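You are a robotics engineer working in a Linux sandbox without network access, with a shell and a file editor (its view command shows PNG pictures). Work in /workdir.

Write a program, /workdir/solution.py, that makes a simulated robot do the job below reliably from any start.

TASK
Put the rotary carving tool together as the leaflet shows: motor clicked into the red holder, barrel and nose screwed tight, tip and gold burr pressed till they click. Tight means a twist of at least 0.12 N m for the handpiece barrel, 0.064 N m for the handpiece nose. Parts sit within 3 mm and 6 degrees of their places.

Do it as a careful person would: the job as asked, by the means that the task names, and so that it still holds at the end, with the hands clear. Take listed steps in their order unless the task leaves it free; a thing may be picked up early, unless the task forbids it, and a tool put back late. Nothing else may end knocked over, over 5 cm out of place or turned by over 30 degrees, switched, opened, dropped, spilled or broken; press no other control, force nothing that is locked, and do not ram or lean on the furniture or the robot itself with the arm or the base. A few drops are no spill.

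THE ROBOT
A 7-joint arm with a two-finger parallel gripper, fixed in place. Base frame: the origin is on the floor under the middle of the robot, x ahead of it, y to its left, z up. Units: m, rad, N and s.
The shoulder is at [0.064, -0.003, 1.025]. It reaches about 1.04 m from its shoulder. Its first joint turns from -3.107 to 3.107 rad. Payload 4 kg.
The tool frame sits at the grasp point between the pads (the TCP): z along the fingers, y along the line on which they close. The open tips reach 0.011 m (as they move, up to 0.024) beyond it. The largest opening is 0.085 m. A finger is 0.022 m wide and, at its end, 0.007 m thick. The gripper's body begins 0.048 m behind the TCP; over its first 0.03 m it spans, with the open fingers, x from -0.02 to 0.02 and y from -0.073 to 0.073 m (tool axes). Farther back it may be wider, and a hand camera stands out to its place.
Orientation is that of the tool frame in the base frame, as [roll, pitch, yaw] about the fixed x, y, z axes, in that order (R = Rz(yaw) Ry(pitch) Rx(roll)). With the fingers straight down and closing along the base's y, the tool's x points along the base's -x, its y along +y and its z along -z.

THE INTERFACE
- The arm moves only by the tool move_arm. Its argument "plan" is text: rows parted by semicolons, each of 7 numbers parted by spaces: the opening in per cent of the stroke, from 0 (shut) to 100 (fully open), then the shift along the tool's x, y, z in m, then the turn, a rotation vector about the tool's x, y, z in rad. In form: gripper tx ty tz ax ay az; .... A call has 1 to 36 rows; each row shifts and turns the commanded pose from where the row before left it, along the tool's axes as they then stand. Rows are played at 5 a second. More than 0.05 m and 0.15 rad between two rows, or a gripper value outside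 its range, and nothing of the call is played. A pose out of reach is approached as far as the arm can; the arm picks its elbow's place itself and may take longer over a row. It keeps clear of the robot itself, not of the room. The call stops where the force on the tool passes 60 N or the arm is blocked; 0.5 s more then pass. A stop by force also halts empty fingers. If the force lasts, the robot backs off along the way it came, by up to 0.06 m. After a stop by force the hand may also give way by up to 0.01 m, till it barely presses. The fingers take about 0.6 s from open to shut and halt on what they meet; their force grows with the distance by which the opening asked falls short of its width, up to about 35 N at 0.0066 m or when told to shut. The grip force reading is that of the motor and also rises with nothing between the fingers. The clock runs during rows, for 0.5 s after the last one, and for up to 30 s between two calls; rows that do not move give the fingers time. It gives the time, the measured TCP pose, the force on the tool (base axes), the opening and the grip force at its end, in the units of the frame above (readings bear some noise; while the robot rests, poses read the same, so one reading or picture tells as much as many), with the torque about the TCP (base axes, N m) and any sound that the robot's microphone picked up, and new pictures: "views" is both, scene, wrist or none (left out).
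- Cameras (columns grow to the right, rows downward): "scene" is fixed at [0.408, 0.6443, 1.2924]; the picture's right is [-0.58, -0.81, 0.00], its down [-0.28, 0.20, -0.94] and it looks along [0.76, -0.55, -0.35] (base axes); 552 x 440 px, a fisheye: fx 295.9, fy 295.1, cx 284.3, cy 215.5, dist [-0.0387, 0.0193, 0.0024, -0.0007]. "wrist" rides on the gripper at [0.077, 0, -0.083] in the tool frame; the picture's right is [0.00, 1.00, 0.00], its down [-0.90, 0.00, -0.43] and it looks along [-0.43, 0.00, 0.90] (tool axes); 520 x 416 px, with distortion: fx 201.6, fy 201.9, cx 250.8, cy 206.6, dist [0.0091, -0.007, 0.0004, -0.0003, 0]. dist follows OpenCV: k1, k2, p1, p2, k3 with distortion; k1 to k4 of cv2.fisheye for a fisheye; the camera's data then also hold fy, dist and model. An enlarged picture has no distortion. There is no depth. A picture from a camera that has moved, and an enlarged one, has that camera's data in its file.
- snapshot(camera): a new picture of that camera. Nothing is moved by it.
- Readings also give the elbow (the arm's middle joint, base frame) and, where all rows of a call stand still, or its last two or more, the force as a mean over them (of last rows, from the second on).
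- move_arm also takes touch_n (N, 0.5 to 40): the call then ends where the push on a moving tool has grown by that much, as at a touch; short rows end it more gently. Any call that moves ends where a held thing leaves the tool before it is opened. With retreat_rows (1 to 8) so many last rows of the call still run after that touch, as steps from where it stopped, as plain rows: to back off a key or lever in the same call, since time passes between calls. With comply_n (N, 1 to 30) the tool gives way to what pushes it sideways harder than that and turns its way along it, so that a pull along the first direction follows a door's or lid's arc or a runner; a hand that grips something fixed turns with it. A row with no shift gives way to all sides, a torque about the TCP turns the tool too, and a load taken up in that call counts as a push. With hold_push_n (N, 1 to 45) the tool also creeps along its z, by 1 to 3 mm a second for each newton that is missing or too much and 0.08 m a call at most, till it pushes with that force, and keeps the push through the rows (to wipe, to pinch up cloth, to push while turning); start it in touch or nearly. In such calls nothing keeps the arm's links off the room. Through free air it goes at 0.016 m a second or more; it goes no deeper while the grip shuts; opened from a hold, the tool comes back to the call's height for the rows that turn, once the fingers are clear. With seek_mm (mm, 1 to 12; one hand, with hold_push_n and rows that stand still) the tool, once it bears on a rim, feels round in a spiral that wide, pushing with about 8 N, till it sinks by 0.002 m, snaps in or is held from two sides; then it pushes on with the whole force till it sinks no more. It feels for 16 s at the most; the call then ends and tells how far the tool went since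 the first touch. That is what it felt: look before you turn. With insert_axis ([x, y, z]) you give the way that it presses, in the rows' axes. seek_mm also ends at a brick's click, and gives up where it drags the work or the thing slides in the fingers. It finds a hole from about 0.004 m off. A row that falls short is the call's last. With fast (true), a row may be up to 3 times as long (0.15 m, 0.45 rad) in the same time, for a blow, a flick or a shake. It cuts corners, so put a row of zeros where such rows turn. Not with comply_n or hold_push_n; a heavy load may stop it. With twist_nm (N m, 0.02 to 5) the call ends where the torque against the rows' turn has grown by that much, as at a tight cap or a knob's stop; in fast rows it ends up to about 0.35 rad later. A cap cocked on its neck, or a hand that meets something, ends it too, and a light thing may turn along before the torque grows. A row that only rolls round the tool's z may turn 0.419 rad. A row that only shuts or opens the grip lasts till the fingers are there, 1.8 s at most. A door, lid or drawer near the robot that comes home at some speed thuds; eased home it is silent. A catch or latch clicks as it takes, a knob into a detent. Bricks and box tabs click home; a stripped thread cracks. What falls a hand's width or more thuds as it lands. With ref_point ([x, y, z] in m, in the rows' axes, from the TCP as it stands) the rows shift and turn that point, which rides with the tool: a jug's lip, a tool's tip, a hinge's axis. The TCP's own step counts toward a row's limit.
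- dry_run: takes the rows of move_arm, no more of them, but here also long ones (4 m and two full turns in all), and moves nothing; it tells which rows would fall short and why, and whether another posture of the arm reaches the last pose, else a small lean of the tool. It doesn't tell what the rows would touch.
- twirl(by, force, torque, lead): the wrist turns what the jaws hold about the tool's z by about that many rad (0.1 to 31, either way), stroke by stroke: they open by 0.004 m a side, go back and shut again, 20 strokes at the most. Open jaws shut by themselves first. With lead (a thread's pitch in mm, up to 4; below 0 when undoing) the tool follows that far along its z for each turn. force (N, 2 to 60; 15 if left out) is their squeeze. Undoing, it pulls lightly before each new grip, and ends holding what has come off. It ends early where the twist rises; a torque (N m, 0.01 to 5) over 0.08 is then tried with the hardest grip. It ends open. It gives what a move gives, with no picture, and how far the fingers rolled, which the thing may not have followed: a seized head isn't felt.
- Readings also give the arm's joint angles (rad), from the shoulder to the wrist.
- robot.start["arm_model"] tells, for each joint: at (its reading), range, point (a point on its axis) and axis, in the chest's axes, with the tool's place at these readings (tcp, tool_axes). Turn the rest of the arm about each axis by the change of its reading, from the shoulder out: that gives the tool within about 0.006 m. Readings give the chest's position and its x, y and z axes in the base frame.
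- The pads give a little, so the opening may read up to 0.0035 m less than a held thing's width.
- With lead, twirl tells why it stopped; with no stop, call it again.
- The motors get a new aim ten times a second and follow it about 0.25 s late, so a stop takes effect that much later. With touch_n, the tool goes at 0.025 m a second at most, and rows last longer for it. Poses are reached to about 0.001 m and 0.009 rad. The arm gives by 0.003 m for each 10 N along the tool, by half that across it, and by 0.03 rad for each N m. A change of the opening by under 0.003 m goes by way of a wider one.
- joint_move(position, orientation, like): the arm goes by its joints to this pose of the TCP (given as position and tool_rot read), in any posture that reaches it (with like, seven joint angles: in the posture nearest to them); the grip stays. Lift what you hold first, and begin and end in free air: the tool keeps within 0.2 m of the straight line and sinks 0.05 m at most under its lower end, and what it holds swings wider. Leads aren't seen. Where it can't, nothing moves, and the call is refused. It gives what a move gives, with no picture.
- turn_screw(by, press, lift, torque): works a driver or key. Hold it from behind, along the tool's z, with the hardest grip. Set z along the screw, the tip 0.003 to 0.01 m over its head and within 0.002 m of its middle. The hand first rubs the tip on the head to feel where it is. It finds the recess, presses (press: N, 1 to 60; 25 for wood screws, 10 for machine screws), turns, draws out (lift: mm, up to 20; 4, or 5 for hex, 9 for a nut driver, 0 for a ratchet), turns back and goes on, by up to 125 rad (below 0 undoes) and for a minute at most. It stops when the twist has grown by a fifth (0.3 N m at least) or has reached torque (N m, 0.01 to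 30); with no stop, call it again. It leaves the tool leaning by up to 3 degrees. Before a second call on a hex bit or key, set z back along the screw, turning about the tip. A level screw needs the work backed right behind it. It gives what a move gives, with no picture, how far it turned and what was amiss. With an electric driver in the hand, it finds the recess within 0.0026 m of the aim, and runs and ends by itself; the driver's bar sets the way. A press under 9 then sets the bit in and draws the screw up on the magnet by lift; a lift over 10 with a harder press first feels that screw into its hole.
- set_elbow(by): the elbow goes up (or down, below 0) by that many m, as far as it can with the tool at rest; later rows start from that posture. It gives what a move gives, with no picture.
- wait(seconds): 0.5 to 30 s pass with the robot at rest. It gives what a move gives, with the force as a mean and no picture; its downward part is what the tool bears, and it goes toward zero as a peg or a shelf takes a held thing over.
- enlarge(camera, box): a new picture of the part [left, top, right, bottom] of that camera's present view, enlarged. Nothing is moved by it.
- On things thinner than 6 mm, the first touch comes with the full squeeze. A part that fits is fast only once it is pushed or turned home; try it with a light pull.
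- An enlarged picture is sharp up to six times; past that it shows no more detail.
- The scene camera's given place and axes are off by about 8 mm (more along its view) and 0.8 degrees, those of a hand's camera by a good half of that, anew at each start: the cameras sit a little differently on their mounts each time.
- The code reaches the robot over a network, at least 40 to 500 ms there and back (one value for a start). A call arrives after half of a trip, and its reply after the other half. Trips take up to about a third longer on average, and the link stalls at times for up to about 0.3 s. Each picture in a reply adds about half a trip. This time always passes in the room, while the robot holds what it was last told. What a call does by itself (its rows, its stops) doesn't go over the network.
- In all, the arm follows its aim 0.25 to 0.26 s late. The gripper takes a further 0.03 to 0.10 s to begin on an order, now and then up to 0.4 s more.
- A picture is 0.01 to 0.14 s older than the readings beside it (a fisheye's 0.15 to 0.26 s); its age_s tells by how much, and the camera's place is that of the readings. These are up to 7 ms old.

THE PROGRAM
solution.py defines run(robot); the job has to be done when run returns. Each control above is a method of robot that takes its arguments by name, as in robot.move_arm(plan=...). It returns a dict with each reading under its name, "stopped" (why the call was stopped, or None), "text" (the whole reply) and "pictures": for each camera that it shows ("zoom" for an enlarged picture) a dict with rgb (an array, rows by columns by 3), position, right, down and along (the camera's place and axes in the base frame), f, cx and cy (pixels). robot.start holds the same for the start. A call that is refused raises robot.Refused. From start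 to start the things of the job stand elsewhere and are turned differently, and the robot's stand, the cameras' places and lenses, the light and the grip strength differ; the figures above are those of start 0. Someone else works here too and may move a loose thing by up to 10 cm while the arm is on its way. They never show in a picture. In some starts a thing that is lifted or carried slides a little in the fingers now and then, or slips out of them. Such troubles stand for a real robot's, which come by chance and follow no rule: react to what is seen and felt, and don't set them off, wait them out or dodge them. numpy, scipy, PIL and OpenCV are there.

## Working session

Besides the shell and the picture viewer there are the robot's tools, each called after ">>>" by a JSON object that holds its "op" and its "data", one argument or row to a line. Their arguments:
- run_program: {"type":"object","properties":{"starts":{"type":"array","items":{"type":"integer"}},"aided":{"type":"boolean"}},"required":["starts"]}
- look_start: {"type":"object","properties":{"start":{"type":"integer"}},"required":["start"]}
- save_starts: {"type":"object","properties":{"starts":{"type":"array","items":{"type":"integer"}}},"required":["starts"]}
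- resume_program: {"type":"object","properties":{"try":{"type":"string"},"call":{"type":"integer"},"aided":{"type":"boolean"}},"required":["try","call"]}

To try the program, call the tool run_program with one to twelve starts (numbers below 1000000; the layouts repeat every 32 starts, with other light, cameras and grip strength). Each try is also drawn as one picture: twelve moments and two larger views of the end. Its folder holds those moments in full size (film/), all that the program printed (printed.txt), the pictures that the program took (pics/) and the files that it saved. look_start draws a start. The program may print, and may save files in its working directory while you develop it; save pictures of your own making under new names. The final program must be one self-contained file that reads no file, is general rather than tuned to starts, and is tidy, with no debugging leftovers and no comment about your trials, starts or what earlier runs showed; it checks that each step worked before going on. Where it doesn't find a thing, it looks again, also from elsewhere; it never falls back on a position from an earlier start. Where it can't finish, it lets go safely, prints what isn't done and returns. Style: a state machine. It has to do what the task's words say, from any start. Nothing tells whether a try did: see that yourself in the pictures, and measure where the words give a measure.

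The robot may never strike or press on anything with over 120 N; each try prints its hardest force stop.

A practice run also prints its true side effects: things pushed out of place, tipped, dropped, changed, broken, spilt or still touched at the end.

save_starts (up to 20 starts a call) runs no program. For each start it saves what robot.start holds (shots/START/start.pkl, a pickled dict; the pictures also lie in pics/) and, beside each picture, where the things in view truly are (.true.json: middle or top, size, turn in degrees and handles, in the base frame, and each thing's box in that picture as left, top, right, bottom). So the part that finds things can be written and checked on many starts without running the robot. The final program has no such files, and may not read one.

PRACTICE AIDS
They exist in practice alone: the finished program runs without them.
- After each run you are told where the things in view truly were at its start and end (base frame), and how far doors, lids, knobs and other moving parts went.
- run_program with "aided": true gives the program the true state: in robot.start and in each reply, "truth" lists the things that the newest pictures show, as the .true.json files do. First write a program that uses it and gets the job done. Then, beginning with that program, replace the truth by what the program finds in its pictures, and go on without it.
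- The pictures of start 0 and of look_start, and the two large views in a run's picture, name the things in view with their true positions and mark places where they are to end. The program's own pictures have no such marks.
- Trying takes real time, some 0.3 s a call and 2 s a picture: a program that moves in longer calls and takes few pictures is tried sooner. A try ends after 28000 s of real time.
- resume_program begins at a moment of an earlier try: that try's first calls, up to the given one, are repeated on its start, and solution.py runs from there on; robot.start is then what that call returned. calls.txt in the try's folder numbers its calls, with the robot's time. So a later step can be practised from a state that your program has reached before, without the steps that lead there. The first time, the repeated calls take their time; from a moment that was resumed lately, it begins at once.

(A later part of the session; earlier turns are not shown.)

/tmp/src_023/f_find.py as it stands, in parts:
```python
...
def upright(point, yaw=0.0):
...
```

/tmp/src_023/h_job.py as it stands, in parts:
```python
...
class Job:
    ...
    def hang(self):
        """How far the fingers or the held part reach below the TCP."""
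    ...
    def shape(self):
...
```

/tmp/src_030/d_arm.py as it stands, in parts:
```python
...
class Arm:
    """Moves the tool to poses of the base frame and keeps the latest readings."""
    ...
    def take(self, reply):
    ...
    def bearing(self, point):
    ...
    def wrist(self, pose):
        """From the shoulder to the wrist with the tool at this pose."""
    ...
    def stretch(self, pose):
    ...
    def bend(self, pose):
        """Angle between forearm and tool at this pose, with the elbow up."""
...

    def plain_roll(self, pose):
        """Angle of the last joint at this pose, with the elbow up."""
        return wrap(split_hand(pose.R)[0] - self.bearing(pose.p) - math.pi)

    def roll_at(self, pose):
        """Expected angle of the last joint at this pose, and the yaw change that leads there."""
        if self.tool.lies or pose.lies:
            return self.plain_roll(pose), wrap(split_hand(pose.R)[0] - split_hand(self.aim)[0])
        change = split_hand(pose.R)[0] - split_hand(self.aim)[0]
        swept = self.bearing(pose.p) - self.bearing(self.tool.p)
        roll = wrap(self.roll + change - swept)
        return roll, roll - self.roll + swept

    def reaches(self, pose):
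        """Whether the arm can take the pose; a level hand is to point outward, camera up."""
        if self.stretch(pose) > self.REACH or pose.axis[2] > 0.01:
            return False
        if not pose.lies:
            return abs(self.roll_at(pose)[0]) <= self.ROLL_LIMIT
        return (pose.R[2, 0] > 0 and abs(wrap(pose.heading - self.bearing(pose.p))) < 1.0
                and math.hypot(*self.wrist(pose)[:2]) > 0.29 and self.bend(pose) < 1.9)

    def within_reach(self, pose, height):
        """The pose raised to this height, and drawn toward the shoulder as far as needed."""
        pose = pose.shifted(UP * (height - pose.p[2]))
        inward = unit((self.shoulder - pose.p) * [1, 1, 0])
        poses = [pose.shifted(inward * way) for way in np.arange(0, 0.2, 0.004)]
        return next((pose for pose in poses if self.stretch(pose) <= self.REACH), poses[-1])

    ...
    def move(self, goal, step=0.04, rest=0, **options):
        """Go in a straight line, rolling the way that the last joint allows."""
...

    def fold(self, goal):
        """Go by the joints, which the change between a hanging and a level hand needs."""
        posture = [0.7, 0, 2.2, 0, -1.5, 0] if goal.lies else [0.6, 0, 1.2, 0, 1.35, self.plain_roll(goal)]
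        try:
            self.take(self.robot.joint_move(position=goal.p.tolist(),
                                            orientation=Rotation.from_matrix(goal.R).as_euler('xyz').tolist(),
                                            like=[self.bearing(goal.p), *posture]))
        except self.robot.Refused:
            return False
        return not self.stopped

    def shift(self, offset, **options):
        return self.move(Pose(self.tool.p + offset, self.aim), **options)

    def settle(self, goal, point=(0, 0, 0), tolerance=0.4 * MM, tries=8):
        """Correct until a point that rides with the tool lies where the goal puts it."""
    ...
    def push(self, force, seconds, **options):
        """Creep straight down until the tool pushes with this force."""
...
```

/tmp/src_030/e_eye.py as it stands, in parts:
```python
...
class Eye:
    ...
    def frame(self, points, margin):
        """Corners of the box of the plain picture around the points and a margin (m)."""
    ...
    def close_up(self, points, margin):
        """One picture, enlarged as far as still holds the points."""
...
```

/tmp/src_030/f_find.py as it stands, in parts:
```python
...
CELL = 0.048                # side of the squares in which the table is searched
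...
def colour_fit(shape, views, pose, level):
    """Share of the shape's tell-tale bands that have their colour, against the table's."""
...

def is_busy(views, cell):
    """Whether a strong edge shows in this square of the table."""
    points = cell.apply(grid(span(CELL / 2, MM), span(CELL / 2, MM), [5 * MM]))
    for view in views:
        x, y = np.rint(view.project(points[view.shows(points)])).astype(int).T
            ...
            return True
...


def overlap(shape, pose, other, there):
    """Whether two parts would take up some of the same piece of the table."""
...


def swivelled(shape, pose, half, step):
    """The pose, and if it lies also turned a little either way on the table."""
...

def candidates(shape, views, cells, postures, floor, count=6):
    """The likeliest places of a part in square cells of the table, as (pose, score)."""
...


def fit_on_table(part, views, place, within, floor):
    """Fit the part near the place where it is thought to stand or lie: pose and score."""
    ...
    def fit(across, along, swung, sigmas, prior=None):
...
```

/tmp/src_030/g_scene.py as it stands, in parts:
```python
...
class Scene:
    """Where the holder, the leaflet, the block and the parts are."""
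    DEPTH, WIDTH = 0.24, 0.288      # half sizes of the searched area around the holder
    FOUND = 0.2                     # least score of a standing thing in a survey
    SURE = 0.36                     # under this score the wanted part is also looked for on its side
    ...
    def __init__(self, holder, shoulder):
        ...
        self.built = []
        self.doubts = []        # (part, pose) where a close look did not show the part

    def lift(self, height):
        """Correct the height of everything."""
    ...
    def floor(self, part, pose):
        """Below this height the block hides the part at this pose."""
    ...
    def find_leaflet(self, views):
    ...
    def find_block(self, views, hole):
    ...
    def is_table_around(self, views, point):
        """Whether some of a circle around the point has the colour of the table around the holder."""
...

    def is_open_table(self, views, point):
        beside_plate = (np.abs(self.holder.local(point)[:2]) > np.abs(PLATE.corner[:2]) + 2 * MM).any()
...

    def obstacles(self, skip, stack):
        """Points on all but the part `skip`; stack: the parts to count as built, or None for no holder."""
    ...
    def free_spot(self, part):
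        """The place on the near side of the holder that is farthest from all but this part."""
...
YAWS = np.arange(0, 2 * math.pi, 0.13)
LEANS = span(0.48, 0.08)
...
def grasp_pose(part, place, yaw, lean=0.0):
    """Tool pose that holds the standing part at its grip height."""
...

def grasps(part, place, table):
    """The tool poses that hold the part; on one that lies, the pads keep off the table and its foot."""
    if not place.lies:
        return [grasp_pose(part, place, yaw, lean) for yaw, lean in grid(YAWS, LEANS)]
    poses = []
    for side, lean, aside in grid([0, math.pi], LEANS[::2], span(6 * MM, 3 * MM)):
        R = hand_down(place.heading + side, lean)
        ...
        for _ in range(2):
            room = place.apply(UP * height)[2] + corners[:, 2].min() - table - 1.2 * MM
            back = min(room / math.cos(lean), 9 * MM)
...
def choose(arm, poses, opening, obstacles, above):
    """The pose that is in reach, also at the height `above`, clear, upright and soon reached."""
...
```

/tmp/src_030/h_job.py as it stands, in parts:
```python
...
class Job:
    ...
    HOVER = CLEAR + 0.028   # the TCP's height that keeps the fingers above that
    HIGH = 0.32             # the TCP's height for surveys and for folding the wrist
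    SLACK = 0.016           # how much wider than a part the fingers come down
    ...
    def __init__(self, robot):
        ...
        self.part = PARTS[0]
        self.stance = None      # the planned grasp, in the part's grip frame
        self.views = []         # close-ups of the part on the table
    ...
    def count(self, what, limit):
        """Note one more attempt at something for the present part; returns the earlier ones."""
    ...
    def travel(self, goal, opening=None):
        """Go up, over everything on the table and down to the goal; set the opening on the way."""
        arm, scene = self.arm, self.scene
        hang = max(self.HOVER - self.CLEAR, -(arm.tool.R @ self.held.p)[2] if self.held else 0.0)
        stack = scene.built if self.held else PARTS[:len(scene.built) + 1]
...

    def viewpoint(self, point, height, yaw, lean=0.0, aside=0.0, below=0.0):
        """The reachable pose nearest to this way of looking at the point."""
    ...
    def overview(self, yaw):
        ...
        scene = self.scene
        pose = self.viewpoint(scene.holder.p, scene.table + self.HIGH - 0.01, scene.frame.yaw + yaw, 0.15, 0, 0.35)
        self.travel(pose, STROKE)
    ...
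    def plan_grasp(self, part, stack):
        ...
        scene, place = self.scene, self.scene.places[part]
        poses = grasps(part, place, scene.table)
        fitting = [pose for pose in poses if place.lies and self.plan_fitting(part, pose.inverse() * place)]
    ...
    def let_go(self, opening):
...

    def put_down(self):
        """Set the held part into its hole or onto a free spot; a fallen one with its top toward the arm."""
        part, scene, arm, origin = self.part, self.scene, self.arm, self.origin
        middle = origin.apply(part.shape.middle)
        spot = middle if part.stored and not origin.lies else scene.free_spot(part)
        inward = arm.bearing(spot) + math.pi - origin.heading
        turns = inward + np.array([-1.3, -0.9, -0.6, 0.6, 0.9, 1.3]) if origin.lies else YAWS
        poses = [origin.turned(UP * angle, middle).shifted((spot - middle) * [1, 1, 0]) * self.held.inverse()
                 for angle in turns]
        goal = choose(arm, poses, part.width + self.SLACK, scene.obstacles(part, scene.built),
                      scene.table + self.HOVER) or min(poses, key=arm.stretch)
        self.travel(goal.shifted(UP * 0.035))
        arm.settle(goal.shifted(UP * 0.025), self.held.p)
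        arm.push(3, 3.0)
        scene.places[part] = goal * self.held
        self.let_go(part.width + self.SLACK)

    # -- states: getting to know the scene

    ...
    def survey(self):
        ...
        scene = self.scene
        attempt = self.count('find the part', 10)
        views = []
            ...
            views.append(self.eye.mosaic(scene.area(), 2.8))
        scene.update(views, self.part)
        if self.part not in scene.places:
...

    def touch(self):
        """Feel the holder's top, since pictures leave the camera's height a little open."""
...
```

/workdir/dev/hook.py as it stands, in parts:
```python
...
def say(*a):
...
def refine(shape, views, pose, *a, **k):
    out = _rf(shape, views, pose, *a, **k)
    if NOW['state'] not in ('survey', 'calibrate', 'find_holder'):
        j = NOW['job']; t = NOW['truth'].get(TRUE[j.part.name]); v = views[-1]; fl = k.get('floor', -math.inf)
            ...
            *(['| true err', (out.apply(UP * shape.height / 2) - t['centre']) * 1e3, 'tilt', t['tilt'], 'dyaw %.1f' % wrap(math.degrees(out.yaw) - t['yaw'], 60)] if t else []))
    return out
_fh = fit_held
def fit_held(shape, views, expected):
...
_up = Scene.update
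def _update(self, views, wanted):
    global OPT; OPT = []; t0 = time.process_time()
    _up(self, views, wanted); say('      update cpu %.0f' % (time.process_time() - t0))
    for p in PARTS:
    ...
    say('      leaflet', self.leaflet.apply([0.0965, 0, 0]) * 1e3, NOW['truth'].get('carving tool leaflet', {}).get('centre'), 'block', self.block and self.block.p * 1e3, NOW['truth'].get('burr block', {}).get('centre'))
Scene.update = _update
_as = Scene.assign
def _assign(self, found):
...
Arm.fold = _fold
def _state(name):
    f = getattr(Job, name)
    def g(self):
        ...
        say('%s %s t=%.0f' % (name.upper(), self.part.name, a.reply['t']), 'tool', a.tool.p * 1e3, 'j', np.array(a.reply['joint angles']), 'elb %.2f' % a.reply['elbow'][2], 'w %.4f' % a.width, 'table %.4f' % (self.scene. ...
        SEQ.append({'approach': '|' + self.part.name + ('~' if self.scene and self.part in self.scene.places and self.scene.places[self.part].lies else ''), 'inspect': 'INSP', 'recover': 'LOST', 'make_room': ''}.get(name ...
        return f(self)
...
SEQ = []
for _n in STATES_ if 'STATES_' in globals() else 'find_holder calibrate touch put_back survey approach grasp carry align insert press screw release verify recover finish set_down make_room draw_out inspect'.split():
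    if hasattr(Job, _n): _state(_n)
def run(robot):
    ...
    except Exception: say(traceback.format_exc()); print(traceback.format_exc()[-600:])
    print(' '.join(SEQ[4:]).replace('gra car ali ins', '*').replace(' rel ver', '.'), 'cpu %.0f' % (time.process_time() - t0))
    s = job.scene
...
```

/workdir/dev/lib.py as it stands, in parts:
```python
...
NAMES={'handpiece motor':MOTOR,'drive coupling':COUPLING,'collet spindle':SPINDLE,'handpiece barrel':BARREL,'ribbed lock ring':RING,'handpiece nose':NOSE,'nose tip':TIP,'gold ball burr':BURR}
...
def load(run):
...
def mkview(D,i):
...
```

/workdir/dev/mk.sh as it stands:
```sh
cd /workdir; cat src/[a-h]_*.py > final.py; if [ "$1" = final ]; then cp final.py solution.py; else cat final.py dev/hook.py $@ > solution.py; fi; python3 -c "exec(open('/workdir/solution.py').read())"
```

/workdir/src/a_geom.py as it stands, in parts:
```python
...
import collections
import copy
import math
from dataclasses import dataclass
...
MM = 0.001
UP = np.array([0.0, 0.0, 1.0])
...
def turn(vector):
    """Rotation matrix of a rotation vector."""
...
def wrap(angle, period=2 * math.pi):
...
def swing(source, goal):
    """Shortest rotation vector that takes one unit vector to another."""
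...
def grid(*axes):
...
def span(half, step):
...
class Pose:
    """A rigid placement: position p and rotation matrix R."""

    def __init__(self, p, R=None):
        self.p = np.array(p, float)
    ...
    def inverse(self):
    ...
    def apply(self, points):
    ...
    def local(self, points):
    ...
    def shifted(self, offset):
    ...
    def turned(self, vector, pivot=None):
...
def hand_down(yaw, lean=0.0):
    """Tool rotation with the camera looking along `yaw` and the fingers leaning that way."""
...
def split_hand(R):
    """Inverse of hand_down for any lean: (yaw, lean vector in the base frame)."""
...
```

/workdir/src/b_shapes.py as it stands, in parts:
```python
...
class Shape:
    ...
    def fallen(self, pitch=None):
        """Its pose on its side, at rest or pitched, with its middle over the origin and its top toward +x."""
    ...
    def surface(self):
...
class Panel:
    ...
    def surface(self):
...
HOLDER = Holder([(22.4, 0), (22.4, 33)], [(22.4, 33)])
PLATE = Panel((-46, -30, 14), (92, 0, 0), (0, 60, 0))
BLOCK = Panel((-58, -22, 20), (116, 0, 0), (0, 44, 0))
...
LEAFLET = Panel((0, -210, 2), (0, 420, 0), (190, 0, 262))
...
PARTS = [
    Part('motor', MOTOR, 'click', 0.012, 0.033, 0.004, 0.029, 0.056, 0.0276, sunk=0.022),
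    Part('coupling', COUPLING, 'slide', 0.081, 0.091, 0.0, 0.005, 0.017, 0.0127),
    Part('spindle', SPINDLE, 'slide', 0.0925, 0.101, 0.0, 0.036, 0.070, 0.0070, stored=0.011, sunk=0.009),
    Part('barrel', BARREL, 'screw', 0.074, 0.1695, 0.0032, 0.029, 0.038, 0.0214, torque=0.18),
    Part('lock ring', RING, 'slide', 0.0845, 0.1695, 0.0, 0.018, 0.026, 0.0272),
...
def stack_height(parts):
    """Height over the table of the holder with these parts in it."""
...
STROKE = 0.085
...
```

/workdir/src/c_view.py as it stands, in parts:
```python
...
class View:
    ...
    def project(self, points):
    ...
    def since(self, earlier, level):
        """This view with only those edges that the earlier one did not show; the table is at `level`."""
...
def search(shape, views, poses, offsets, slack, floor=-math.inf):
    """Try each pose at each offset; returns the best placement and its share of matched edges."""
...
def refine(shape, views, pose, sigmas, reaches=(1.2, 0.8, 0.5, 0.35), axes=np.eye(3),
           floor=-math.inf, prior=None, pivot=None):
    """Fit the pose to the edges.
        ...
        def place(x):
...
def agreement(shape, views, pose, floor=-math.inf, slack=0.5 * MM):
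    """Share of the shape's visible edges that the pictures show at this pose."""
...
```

View /tmp/v.png

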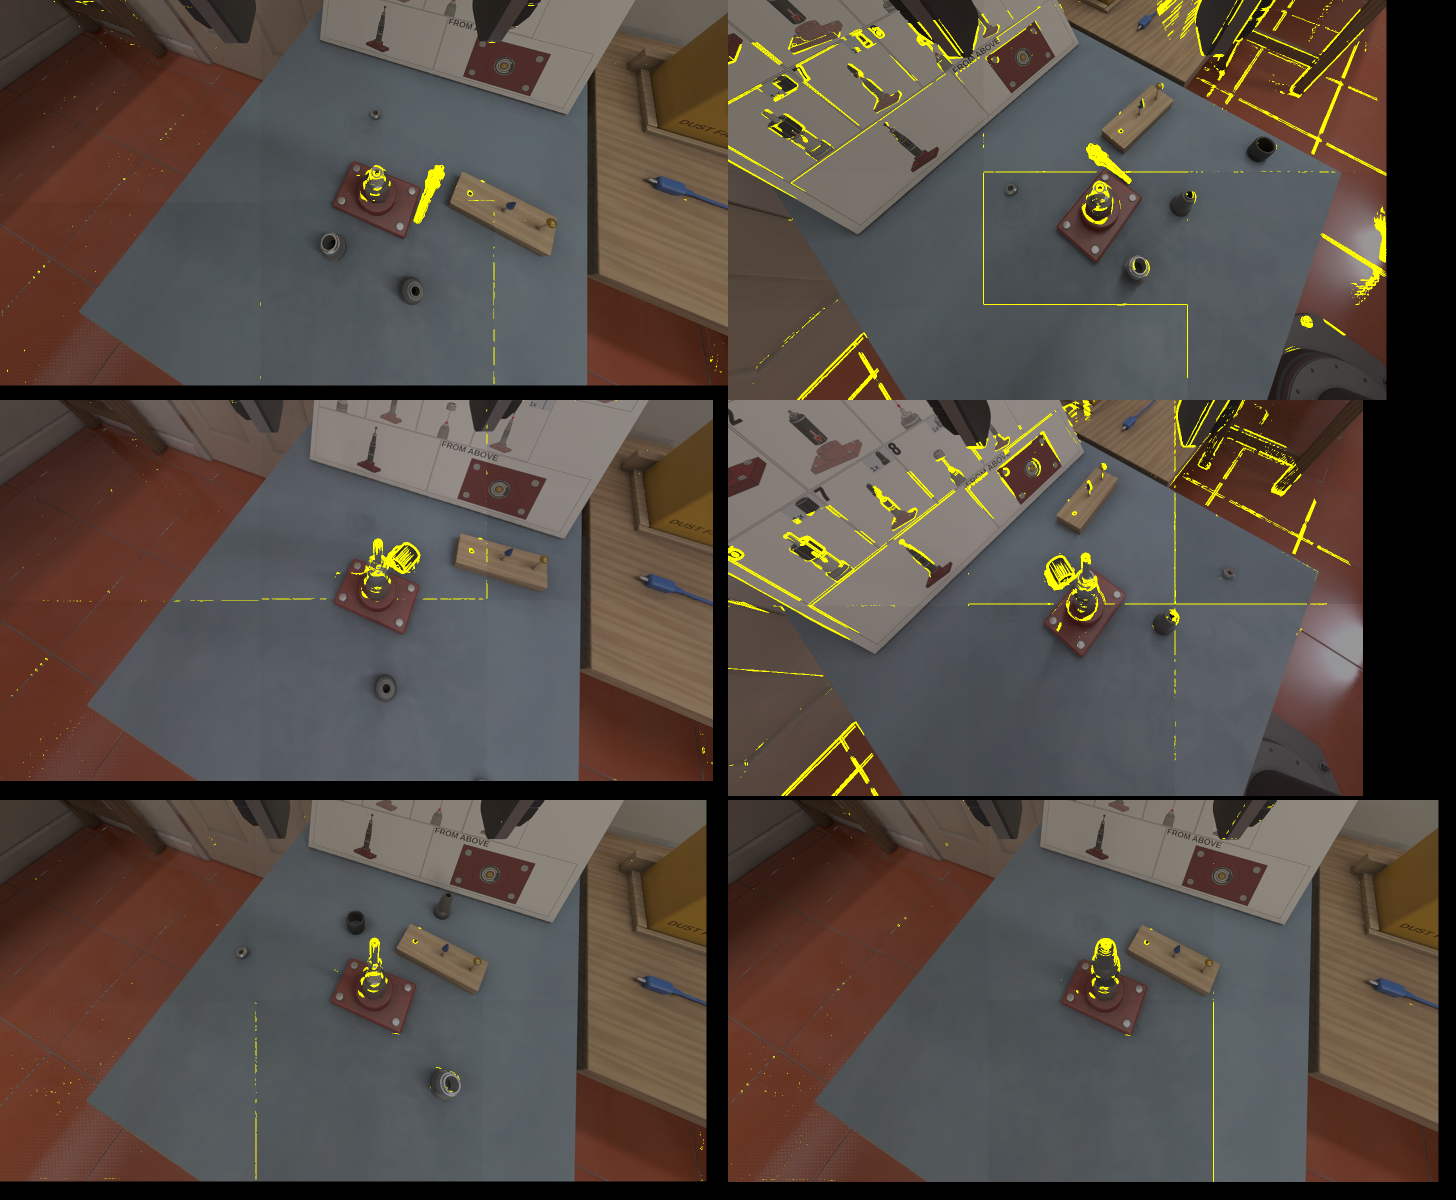

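```bash
cd /workdir && python3 - <<'E'
def sub(f,a,b):
    s=open(f).read(); assert s.count(a)==1,(f,a,s.count(a)); open(f,'w').write(s.replace(a,b))
def cut(f,a,b,new):
    s=open(f).read(); i=s.index(a); j=s.index(b,i); open(f,'w').write(s[:i]+new+s[j:])
cut('src/f_find.py','def is_busy(','def overlap(','''def busy_spots(views, frame, depth, width):
    """The places of a piece of the table where the views show many edges, the busiest first."""
    across = span(width, MM)
    points = frame.apply(grid(span(depth, MM), across, [8 * MM]))
    busy = 1.0
    for view in views:
        edges = (view.slope > max(3.0, 4 * view.grain)).astype(np.float32)
        pixels = view.project(points).reshape(-1, len(across), 2).astype(np.float32)
        busy = busy * (cv2.GaussianBlur(cv2.remap(edges, pixels, None, cv2.INTER_LINEAR), (0, 0), 7) + 0.02)
    peaks = (busy == cv2.dilate(busy, np.ones((31, 31), np.uint8))) & (busy > 0.06 ** len(views))
    return points[peaks.ravel()][np.argsort(-busy[peaks])] - 8 * MM * UP


''')
cut('src/f_find.py','def candidates(','def fit_on_table(','''def fit_standing(shape, views, cells, floor):
    """The likeliest places of a standing part in square cells of the table, as (pose, score)."""
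    offsets = grid(span(CELL / 2, 2.4 * MM), span(CELL / 2, 2.4 * MM), [0])
    rough = [search(shape, views, [cell], offsets @ cell.R.T, 1.7 * MM, floor) for cell in cells]
    fine = grid(span(3 * MM, 0.75 * MM), span(3 * MM, 0.75 * MM), [0])
    found = []
    for pose, _ in sorted(rough, key=lambda item: -item[1])[:6]:
        pose, _ = search(shape, views, [pose], fine, 0.8 * MM, floor)
        pose = refine(shape, views, pose, [2 * MM, 2 * MM, 0, 0, 0, 0], (1.2, 0.8), floor=floor)
        found.append((pose, agreement(shape, views, pose, floor, 0.8 * MM)))
    return found


def fit_fallen(shape, views, spot, propped):
    """The pose of a part that lies near the spot, flat on the table or propped up, and its score."""
    rests = [shape.fallen()]
    if propped:
        rests = [rests[0].shifted(UP * thing.height) for thing in (PLATE, BLOCK)]
        rests += [shape.fallen(pitch) for pitch in (-0.52, -0.35, -0.18, 0.18, 0.35, 0.52)]
    headings = np.arange(0, 2 * math.pi, min(0.25, 7 * MM / shape.height))
    offsets = grid(span(CELL / 2, 2.4 * MM), span(CELL / 2, 2.4 * MM), [0])
    pose, _ = search(shape, views, [upright(spot, heading) * rest for heading in headings for rest in rests],
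                     offsets, 1.7 * MM)
    axes, middle = turn(UP * pose.heading), pose.apply(shape.middle)
    guesses = [guess.turned(axes[:, 1] * pitch, middle)
               for guess in swivelled(shape, pose, 0.15, 0.03) for pitch in span(0.12 * propped, 0.04)]
    offsets = grid(span(3 * MM, 0.75 * MM), span(3 * MM, 0.75 * MM), span(3 * MM * propped, 1.5 * MM))
    pose, _ = search(shape, views, guesses, offsets, 0.8 * MM)
    pose = refine(shape, views, pose, [2 * MM, 2 * MM, 2 * MM * propped, 0, 0.05 * propped, 0.05],
                  (1.2, 0.8, 0.8), axes)
    return pose, agreement(shape, views, pose, slack=0.8 * MM)


''')
E
cat > dev/t21.py <<'E'
exec(open('/workdir/dev/lib.py').read())
TRUE=dict(zip([p.name for p in PARTS],NAMES))
for a in sys.argv[1:]:
    run,ks=a.split(':'); D=load(run); ids=[i for i,e in enumerate(D['log']) if e['state']=='survey']
    B=[mkview(D,i) for i in ids[:2]]; s=Scene(Pose(*D['holder']),np.array([0.06,0,1.025])); s.find_leaflet(B)
    for k in map(int,ks.split(',')):
        V=[mkview(D,i) for i in ids[2*k:2*k+2]]; e=D['log'][ids[2*k+1]]; part=[p for p in PARTS if p.name==e['part']][0]; t=e['truth'][TRUE[part.name]]
        N=[v.since(min(B,key=lambda b:np.linalg.norm(b.camera.p-v.camera.p)),s.table) for v in V]
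        spots=busy_spots(N,s.frame,s.DEPTH,s.WIDTH); ok=[p for p in spots if s.is_table_around(V,p) and s.leaflet.local(p)[0]<0]
        print(run,k,part.name,t['centre'],t['tilt'],len(spots),len(ok))
        for p in ok[:5]:
            out=[]
            for propped in (0,1):
                t0=time.time(); pose,sc=fit_fallen(part.shape,N,p,propped)
                out+=['| %.2f full %.2f col %.2f'%(sc,agreement(part.shape,V,pose,slack=.8*MM),colour_fit(part.shape,V,pose,s.table)),np.round((pose.apply(part.shape.middle)-t['centre'])*1e3,1),'tilt %.0f'%math.degrees(pose.tilt),'%.0fs'%(time.time()-t0)]
            print('   ',np.round((p-t['centre'])[:2]*1e3),*out)
E
(python3 dev/t21.py 030_start0:1,2 030_start1:1 030_start3:1,2 > /tmp/o1 &  python3 dev/t21.py 030_start2:1 030_start4:1 030_start6:2 030_start7:1,2 029_start28:2,3 > /tmp/o2; wait); cat /tmp/o1 /tmp/o2
```

```text
030_start0 1 spindle [0.712, 0.02, 0.746] 94 3 3
    [18.  0.] | 0.30 full 0.29 col 0.67 [0.1 2.1 0.1] tilt 94 6s | 0.30 full 0.30 col 0.58 [ 0.1  2.  -1. ] tilt 93 15s
    [-12.  69.] | 0.07 full 0.08 col 0.25 [-17.8  87.8   0.1] tilt 94 2s | 0.08 full 0.10 col 0.50 [-16.4  61.   10.4] tilt 63 15s
    [ 16. -50.] | 0.07 full 0.08 col 1.00 [ 18.2 -39.9   0.1] tilt 94 2s | 0.11 full 0.15 col 1.00 [  8.5 -25.1  12.7] tilt 60 14s
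030_start0 2 spindle [0.712, 0.02, 0.746] 94 25 17
    [19.  0.] | 0.27 full 0.29 col 0.33 [-1.1  2.6  0.1] tilt 94 6s | 0.27 full 0.28 col 0.50 [-0.4  2.4 -0.8] tilt 92 15s
    [ 83. 332.] | 0.15 full 0.17 col 0.25 [ 77.7 343.8   0.1] tilt 94 2s | 0.18 full 0.18 col 0.11 [ 81.8 342.9   9.6] tilt 118 14s
    [ 47. 318.] | 0.12 full 0.13 col 1.00 [ 53.7 339.1   0.1] tilt 94 2s | 0.18 full 0.18 col 1.00 [ 46.9 328.8  15.6] tilt 128 13s
    [-18.  75.] | 0.07 full 0.09 col 0.58 [-16.   64.8   0.1] tilt 94 2s | 0.09 full 0.11 col 0.50 [-24.   52.8  12.1] tilt 59 15s
    [-16.  41.] | 0.07 full 0.09 col 0.75 [ 1.  23.3  0.1] tilt 94 2s | 0.13 full 0.13 col 0.33 [ 7.8 14.6  7.4] tilt 77 15s
030_start1 1 spindle [0.701, -0.05, 0.761] 119 6 6
    [-19.  -1.] | 0.17 full 0.18 col 1.00 [  5.9  -0.1 -14.8] tilt 94 6s | 0.24 full 0.31 col 1.00 [ 0.6 -0.3 -2.6] tilt 116 15s
    [24.  0.] | 0.18 full 0.19 col 0.83 [  4.9  -1.3 -14.8] tilt 94 2s | 0.24 full 0.31 col 1.00 [ 0.7 -0.3 -2.6] tilt 117 15s
    [-47.  37.] | 0.05 full 0.08 col 0.25 [-32.9  26.3 -14.8] tilt 94 2s | 0.11 full 0.11 col 0.00 [-37.2  19.6   1.3] tilt 128 15s
    [-20. 246.] | 0.07 full 0.09 col 0.00 [-24.  244.7 -14.8] tilt 94 2s | 0.09 full 0.12 col 0.00 [-35.1 225.5   0.7] tilt 126 14s
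    [-113.  178.] | 0.10 full 0.10 col 0.00 [-105.7  188.4  -14.8] tilt 94 2s | 0.13 full 0.13 col 0.00 [-105.3  186.2   -8.9] tilt 105 16s
030_start3 1 lock ring [0.638, 0.013, 0.754] 90 12 5
    [-6. 10.] | 0.45 full 0.45 col 1.00 [-1.2  0.1 -0.5] tilt 90 5s | 0.49 full 0.49 col 1.00 [ 0.3 -0.2 -2.5] tilt 90 6s
    [-62.  27.] | 0.07 full 0.10 col 0.56 [-51.5  13.9  -0.5] tilt 90 1s | 0.15 full 0.17 col 0.89 [-52.6  19.1  -3.2] tilt 74 6s
    [ 47. -85.] | 0.05 full 0.03 col 0.22 [ 61.6 -88.   -0.5] tilt 90 1s | 0.14 full 0.24 col 0.83 [ 46.3 -87.2   3.4] tilt 72 5s
    [-126. -259.] | 0.19 full 0.20 col 1.00 [-109.6 -255.6   -0.5] tilt 90 1s | 0.16 full 0.16 col 0.83 [-110.8 -251.3   -0.5] tilt 88 5s
    [ 11. 273.] | 0.12 full 0.11 col 0.89 [ 26.  277.8  -0.5] tilt 90 1s | 0.17 full 0.20 col 1.00 [ 22.7 275.8   2.8] tilt 107 6s
030_start3 2 lock ring [0.638, 0.013, 0.754] 90 28 13
    [-5.  7.] | 0.46 full 0.46 col 1.00 [-0.5 -0.2 -0.5] tilt 90 5s | 0.56 full 0.56 col 1.00 [ 0.4  0.  -3.8] tilt 90 6s
    [ 60. 275.] | 0.16 full 0.17 col 1.00 [ 39.5 290.   -0.5] tilt 90 1s | 0.32 full 0.33 col 1.00 [ 36.4 284.1   2.8] tilt 109 6s
    [ 23. 282.] | 0.12 full 0.14 col 1.00 [ 36.4 290.1  -0.5] tilt 90 1s | 0.29 full 0.29 col 1.00 [ 37.5 291.7  -1.9] tilt 108 5s
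    [-64.  27.] | 0.14 full 0.14 col 0.94 [-56.1  17.1  -0.5] tilt 90 1s | 0.17 full 0.17 col 0.72 [-54.6  10.4   8.7] tilt 92 5s
    [-42.  36.] | 0.13 full 0.11 col 0.61 [-53.1  17.9  -0.5] tilt 90 1s | 0.17 full 0.16 col 0.78 [-54.8  10.7   9.1] tilt 92 6s
030_start2 1 spindle [0.698, -0.157, 0.761] 119 4 4
    [-14.  -7.] | 0.17 full 0.18 col 0.75 [  6.1  -0.3 -14.9] tilt 94 6s | 0.24 full 0.25 col 1.00 [ 3.2  1.8 -8.3] tilt 117 15s
    [28.  6.] | 0.17 full 0.18 col 0.75 [  6.   -0.3 -14.9] tilt 94 2s | 0.23 full 0.27 col 1.00 [  6.1  -0.3 -14.3] tilt 112 14s
    [-41.  91.] | 0.08 full 0.08 col 0.25 [-32.   80.6 -14.9] tilt 94 2s | 0.11 full 0.13 col 0.00 [-32.9  78.5   3.2] tilt 126 14s
    [-121.  235.] | 0.06 full 0.09 col 0.00 [-106.8  238.7  -14.9] tilt 94 2s | 0.09 full 0.09 col 0.00 [-118.7  230.2   -2.1] tilt 127 15s
030_start4 1 spindle [0.61, 0.018, 0.752] 80 10 7
    [11. -8.] | 0.28 full 0.30 col 0.67 [ 2.1 -1.5 -6.1] tilt 94 6s | 0.40 full 0.41 col 1.00 [-0.  -0.9 -1.6] tilt 80 15s
    [-4. 58.] | 0.07 full 0.06 col 0.08 [-5.6 52.  -6.1] tilt 94 2s | 0.12 full 0.13 col 0.00 [-12.5  49.4  11.7] tilt 53 14s
    [ 65. 328.] | 0.12 full 0.09 col 0.00 [ 61.9 351.2  -6.1] tilt 94 2s | 0.15 full 0.13 col 1.00 [ 64.4 332.5   7.4] tilt 110 14s
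    [-105. -192.] | 0.07 full 0.06 col 0.92 [-108.7 -212.9   -6.1] tilt 94 2s | 0.07 full 0.05 col 0.92 [-109.7 -198.6    5.1] tilt 106 14s
    [ 27. 323.] | 0.05 full 0.06 col 1.00 [ 26.2 337.2  -6.1] tilt 94 2s | 0.13 full 0.12 col 1.00 [ 50.1 314.7  13.1] tilt 127 14s
030_start6 2 spindle [0.744, -0.089, 0.746] 94 3 3
    [-11.  23.] | 0.36 full 0.37 col 1.00 [-0.7  0.4  0.2] tilt 94 6s | 0.36 full 0.37 col 1.00 [-1.8  1.2  1.9] tilt 95 15s
    [-90. 125.] | 0.07 full 0.08 col 0.33 [-79.8 111.7   0.2] tilt 94 2s | 0.10 full 0.12 col 0.08 [-81.1 131.5  11.9] tilt 125 15s
    [-47.  23.] | 0.10 full 0.11 col 0.58 [-23.   30.9   0.2] tilt 94 2s | 0.19 full 0.18 col 0.17 [-28.4  21.5  14.9] tilt 62 15s
030_start7 1 barrel [0.626, 0.418, 0.012] 96 6 5
    [ 128. -331.] | 0.09 full 0.07 col 0.56 [ 143.1 -311.   740.3] tilt 96 5s | 0.06 full 0.09 col 0.50 [ 115.2 -334.8  758. ] tilt 103 10s
    [ 107. -277.] | 0.08 full 0.08 col 1.00 [ 114.8 -264.   740.3] tilt 96 1s | 0.11 full 0.12 col 1.00 [ 117.3 -260.8  741.5] tilt 82 10s
    [ 166. -439.] | 0.03 full 0.09 col 0.89 [ 175.1 -454.4  740.3] tilt 96 1s | 0.07 full 0.26 col 1.00 [ 154.3 -447.7  752.2] tilt 65 10s
    [ 166. -312.] | 0.07 full 0.06 col 0.72 [ 146.3 -314.9  740.3] tilt 96 1s | 0.07 full 0.06 col 0.67 [ 146.7 -315.5  740.8] tilt 97 10s
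    [ 167. -367.] | 0.07 full 0.06 col 0.67 [ 144.  -359.4  740.3] tilt 96 1s | 0.07 full 0.06 col 0.72 [ 151.1 -353.8  741.8] tilt 110 11s
030_start7 2 barrel [0.626, 0.418, 0.012] 96 34 15
    [ 123. -324.] | 0.11 full 0.11 col 0.56 [ 117.7 -332.6  740.3] tilt 96 5s | 0.11 full 0.12 col 0.56 [ 118.1 -332.4  738.2] tilt 96 10s
    [ 120. -356.] | 0.11 full 0.12 col 0.61 [ 117.7 -332.7  740.3] tilt 96 1s | 0.11 full 0.11 col 0.67 [ 109.7 -345.7  751.3] tilt 93 10s
    [181. -83.] | 0.12 full 0.13 col 0.83 [188.9 -65.3 740.3] tilt 96 1s | 0.14 full 0.15 col 0.33 [185.  -80.2 756.8] tilt 93 9s
    [ 152. -285.] | 0.07 full 0.08 col 0.50 [ 128.8 -297.5  740.3] tilt 96 1s | 0.09 full 0.08 col 0.50 [ 127.5 -297.9  742.5] tilt 106 9s
    [ 108. -277.] | 0.10 full 0.10 col 0.67 [ 130.6 -267.1  740.3] tilt 96 1s | 0.13 full 0.13 col 1.00 [ 118.7 -258.1  743. ] tilt 79 10s
029_start28 2 tip [0.554, 0.383, 0.005] 180 21 10
    [ 117. -411.] | 0.09 full 0.08 col 1.00 [ 103.3 -397.2  742.6] tilt 90 4s | 0.19 full 0.12 col 1.00 [  96.8 -399.8  743.6] tilt 79 5s
    [ 140. -378.] | 0.18 full 0.18 col 1.00 [ 138.4 -377.8  742.6] tilt 90 1s | 0.20 full 0.20 col 1.00 [ 138.7 -383.2  745.9] tilt 124 5s
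    [ 123. -446.] | 0.13 full 0.12 col 1.00 [ 127.  -450.8  742.6] tilt 90 1s | 0.15 full 0.16 col 1.00 [ 122.1 -442.3  746.3] tilt 110 5s
    [ 166. -430.] | 0.06 full 0.13 col 1.00 [ 171.6 -431.4  742.6] tilt 90 1s | 0.16 full 0.27 col 1.00 [ 183.1 -421.8  740.4] tilt 97 5s
    [ 184. -147.] | 0.07 full 0.07 col 1.00 [ 190.  -142.1  742.6] tilt 90 1s | 0.12 full 0.16 col 1.00 [ 158.7 -152.9  737.7] tilt 63 5s
029_start28 3 tip [0.554, 0.383, 0.005] 180 24 10
    [ 193. -145.] | 0.10 full 0.09 col 1.00 [ 186.4 -150.8  742.6] tilt 90 4s | 0.20 full 0.20 col 1.00 [ 188.  -152.3  747.5] tilt 64 5s
    [ 156. -140.] | 0.12 full 0.10 col 1.00 [ 159.5 -148.7  742.6] tilt 90 1s | 0.25 full 0.25 col 1.00 [ 153.2 -148.3  741.3] tilt 70 5s
    [  81. -424.] | 0.13 full 0.15 col 1.00 [  96.6 -400.   742.6] tilt 90 1s | 0.12 full 0.13 col 1.00 [  98.3 -404.3  740.4] tilt 80 5s
    [ 121. -437.] | 0.15 full 0.15 col 1.00 [ 116.3 -459.6  742.6] tilt 90 1s | 0.14 full 0.14 col 1.00 [ 119.4 -456.6  745.2] tilt 111 5s
    [ 121. -351.] | 0.20 full 0.20 col 1.00 [ 119.6 -348.4  742.6] tilt 90 1s | 0.14 full 0.13 col 1.00 [ 123.7 -353.   741.1] tilt 128 5s
```

```bash
cd /workdir && cat > /tmp/ed.py <<'E'
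def sub(f,a,b):
    s=open(f).read(); assert s.count(a)==1,(f,a,s.count(a)); open(f,'w').write(s.replace(a,b))
def cut(f,a,b,new):
    s=open(f).read(); i=s.index(a); j=s.index(b,i); open(f,'w').write(s[:i]+new+s[j:])
E
python3 - <<'E'
exec(open('/tmp/ed.py').read())
# arm
cut('src/d_arm.py','    def plain_roll(','    def within_reach(','''    def roll_at(self, pose):
        """Expected angle of the last joint at this pose, and the yaw change that leads there."""
        change = split_hand(pose.R)[0] - split_hand(self.aim)[0]
        if self.tool.lies or pose.lies:
            return wrap(split_hand(pose.R)[0] - self.bearing(pose.p) - math.pi), wrap(change)
        swept = self.bearing(pose.p) - self.bearing(self.tool.p)
        roll = wrap(self.roll + change - swept)
        return roll, roll - self.roll + swept

    def reaches(self, pose):
        """Whether the arm can take the pose; a level hand is to point slantwise outward, camera up."""
        if self.stretch(pose) > self.REACH:
            return False
        if not pose.lies:
            return abs(self.roll_at(pose)[0]) <= self.ROLL_LIMIT
        return (pose.R[2, 0] > 0 and 0.6 < abs(wrap(pose.heading - self.bearing(pose.p))) < 1.25
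                and math.hypot(*self.wrist(pose)[:2]) > 0.31 and self.bend(pose) < 1.9)

''')
cut('src/d_arm.py','    def fold(','    def shift(','''    def hang(self, pose, height):
        """Go to this height over the pose with its yaw but the fingers down, and put the elbow up."""
        if not self.move(self.within_reach(Pose(pose.p, hand_down(split_hand(pose.R)[0])), height)):
            return False
        with contextlib.suppress(self.robot.Refused):
            self.take(self.robot.set_elbow(by=0.3))
        return True

''')
sub('src/a_geom.py','import copy\n','import contextlib\nimport copy\n')
# travel
cut('src/h_job.py','        hang = max(self.HOVER','    def viewpoint(','''        drop = max(self.HOVER - self.CLEAR, np.linalg.norm(self.held.p) if self.held else 0.0)
        stack = scene.built if self.held else PARTS[:len(scene.built) + 1]
        levels = np.maximum.accumulate([self.CLEAR + drop, stack_height(stack) + 0.012 + drop,
                                        goal.p[2] - scene.table]) + scene.table
        for level in levels:
            if level > arm.tool.p[2] + 3 * MM and not arm.move(arm.within_reach(Pose(arm.tool.p, arm.aim), level)):
                return False
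        if opening is not None:
            arm.opening = opening
        return (all(arm.hang(pose, levels[-1]) for pose in (arm.tool, goal) if pose.lies)
                and arm.move(arm.within_reach(goal, levels[-1])) and arm.move(goal, step=0.025, rest=4))

''')
sub('src/h_job.py','''    HIGH = 0.32             # the TCP's height for surveys and for folding the wrist''','''    HIGH = 0.31             # the TCP's height for surveys''')
sub('src/h_job.py','scene.table + self.HIGH - 0.01','scene.table + self.HIGH')
# put down
cut('src/h_job.py','    def put_down(','    # -- states: getting','''    def put_down(self):
        """Set the held part back into its hole, or stand or lay it on a free spot."""
        part, scene, arm, origin = self.part, self.scene, self.arm, self.origin
        spot = origin.p if part.stored and not origin.lies else scene.free_spot(part)
        rest = upright([0, 0, 0], origin.heading) * part.shape.fallen() if origin.lies else Pose([0, 0, 0])
        rest = Pose(rest.p, turn(swing(origin.axis, rest.axis)) @ origin.R)
        poses = [upright(spot, yaw) * rest * self.held.inverse() for yaw in YAWS]
        goal = choose(arm, poses, part.width + self.SLACK, scene.obstacles(part, scene.built),
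                      scene.table + self.HOVER) or min(poses, key=arm.stretch)
        self.travel(goal.shifted(UP * 0.035))
        arm.settle(goal.shifted(UP * 0.025), self.held.p)
        arm.push(4, 4.4)
        scene.places[part] = goal * self.held
        self.let_go(part.width + self.SLACK)

''')
# survey and hunt
cut('src/h_job.py','        scene.update(views, self.part)','    def touch(','''        sure = scene.update(views, self.part) > scene.SURE
        self.spots = [] if sure else scene.new_spots(views)[:4]
        return self.hunt

    def hunt(self):
        """Look from three sides at a spot where something is new: the part may have fallen there."""
        part, scene = self.part, self.scene
        if not self.spots:
            if part not in scene.places:
                return self.inspect if self.tries[part, 'line the part up'] else self.survey
            return self.approach if self.touched else self.touch
        spot, views = self.spots.pop(0), []
        height = scene.table + max(self.HOVER, stack_height(scene.built)) + 0.04
        for yaw in (-1.2, 1.2, 0):
            self.travel(self.viewpoint(spot, height, scene.frame.yaw + yaw), STROKE)
            views.append(self.eye.close_up(spot + 0.01 * UP, CELL / 2 + part.shape.height / 2))
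        pose, score = fit_loose(part.shape, views, spot)
        if score > self.SEEN and colour_fit(part.shape, views, pose, scene.table) > 0.4:
            scene.places[part], self.spots = pose, []
        return self.hunt

''')
sub('src/h_job.py','''        self.stance = None ''','''        self.spots = []         # where to look for it if it has fallen
        self.stance = None ''')
sub('src/h_job.py',"self.count('find the part', 10)","self.count('find the part', 8)")
# scene
cut('src/g_scene.py','    FOUND = 0.2 ','    def __init__','''    FOUND = 0.2                     # least score of a thing in a survey
    SURE = 0.36                     # under this score a part may as well have fallen over

''')
sub('src/g_scene.py','''        self.doubts = []        # (part, pose) where a close look did not show the part
''','''        self.doubts = []        # (part, pose) where a close look did not show the part
        self.first_views = []
''')
cut('src/g_scene.py','    def is_open_table(','    def obstacles(','''    def is_on_table(self, views, point):
        before, along = self.leaflet.local(point)[:2]
        return (before < 0.01 or abs(along) > LEAFLET.side[1] / 2) and self.is_table_around(views, point)

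    def sightings(self, views, part):
        """Where the part may stand, as (score, part, pose)."""
        middles = grid(span(self.DEPTH, CELL), span(self.WIDTH, CELL), [part.stored])
        cells = [self.frame * Pose(middle) for middle in middles]
        found = []
        for pose, score in fit_standing(part.shape, views, cells, self.floor(part, cells[0])):
            score *= 0.5 + 0.5 * colour_fit(part.shape, views, pose, self.table)
            score *= 0.5 ** sum(other is part and np.linalg.norm(there.p - pose.p) < 0.015
                                for other, there in self.doubts)
            beside_plate = (np.abs(self.holder.local(pose.p)[:2]) > np.abs(PLATE.corner[:2]) + 2 * MM).any()
            if score > self.FOUND and beside_plate and self.is_on_table(views, pose.p):
                found.append((score, part, pose))
        return found

    def update(self, views, wanted):
        """Find the leaflet, the standing parts and the block anew; returns the wanted part's score."""
        self.first_views = self.first_views or views
        self.find_leaflet(views)
        found = [(0.0, part, pose) for part, pose in self.places.items() if part is not wanted]
        found += [sighting for part in PARTS[len(self.built):] for sighting in self.sightings(views, part)]
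        self.places, scores = {}, {}
        for score, part, pose in sorted(found, key=lambda sighting: -sighting[0]):
            if part not in self.places and not any(overlap(part.shape, pose, other.shape, there)
                                                   for other, there in self.places.items()):
                self.places[part], scores[part] = pose, score
        holes = [pose.p for part, pose in self.places.items() if part.stored and not pose.lies]
        if holes:
            self.find_block(views, holes[0])
        return scores.get(wanted, 0.0)

    def new_spots(self, views):
        """Places on the table, beside the holder, that show edges which the first survey did not."""
        news = [view.since(min(self.first_views, key=lambda first: np.linalg.norm(first.camera.p - view.camera.p)),
                           self.table) for view in views]
        return [spot for spot in busy_spots(news, self.frame, self.DEPTH, self.WIDTH)
                if np.linalg.norm(spot - self.holder.p) > HOLDER.radius and self.is_on_table(views, spot)]

''')
sub('src/g_scene.py','''def grasps(part, place, table):
    """The tool poses that hold the part; on one that lies, the pads keep off the table and its foot."""
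    if not place.lies:
        return [grasp_pose(part, place, yaw, lean) for yaw, lean in grid(YAWS, LEANS)]
    poses = []
''','''def grasps(part, place):
    """The tool poses that hold the part; on one that lies, the pads keep off the ground and its foot."""
    if not place.lies:
        return [grasp_pose(part, place, yaw, lean) for yaw, lean in grid(YAWS, LEANS)]
    ground = place.apply(part.shape.surface())[:, 2].min()
    poses = []
''')
sub('src/g_scene.py','corners[:, 2].min() - table - 1.2 * MM','corners[:, 2].min() - ground - MM')
sub('src/h_job.py','grasps(part, place, scene.table)','grasps(part, place)')
sub('src/f_find.py','''def fit_on_table(''','''def fit_loose(shape, views, spot):
    """The pose of a dropped part near the spot, however it came to rest, and its score."""
    flat, propped = (fit_fallen(shape, views, spot, propped) for propped in (False, True))
    standing = fit_standing(shape, views, [Pose(spot), Pose(spot + UP * PLATE.height), Pose(spot + UP * BLOCK.height)],
                            -math.inf)
    return max([flat, (propped[0], propped[1] - 0.05), *standing], key=lambda fit: fit[1])


def fit_on_table(''')
# hooks
cut('dev/hook.py','_as = Scene.assign','def _state(','''_si = Scene.sightings
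def _sightings(self, views, part):
    f = _si(self, views, part); OPT.extend(f); return f
Scene.sightings = _sightings
_fo = Arm.hang
def _hang(self, goal, h):
    ok = _fo(self, goal, h); say('      hang', ok, goal.p * 1e3, 'axis', goal.axis, 'j', np.array(self.reply['joint angles']), self.stopped or ''); return ok
Arm.hang = _hang
def _loose(name):
    f = globals()[name]
    def g(shape, views, *a):
        t0 = time.process_time(); out = f(shape, views, *a); j = NOW['job']; t = NOW['truth'].get(TRUE[j.part.name])
        if NOW['state'] == 'hunt':
            for pose, sc in out if name == 'fit_standing' else [out]:
                say('     ', name, views[0].id, 'score %.2f col %.2f tilt %.0f z %.1f' % (sc, colour_fit(shape, views, pose, j.scene.table), math.degrees(pose.tilt), (pose.p[2] - j.scene.table) * 1e3), *(['err', (pose.apply(shape.middle) - t['centre']) * 1e3, t['tilt']] if t else []), 'cpu %.0f' % (time.process_time() - t0))
        return out
    globals()[name] = g
_loose('fit_fallen'); _loose('fit_standing')
''')
sub('dev/hook.py','''    _up(self, views, wanted);''','''    out = _up(self, views, wanted);''')
sub('dev/hook.py','''Scene.update = _update''','''    return out
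Scene.update = _update''')
sub('dev/hook.py',"not in ('survey', 'calibrate', 'find_holder')","not in ('survey', 'calibrate', 'find_holder', 'hunt')")
sub('dev/hook.py',"draw_out inspect'","draw_out inspect hunt'")
sub('dev/hook.py',"'make_room': ''}","'make_room': '', 'hunt': 'HUNT' if self.spots else ''}")
sub('dev/hook.py',"' '.join(SEQ[4:])","' '.join(filter(None, SEQ[5:]))")
E
echo "POOL_=['motor','spindle','barrel','lock ring','nose','tip','gold burr']; N_=2" > /tmp/d.py; sh dev/mk.sh /tmp/d.py dev/drop.py
```

```text
(no output)
```

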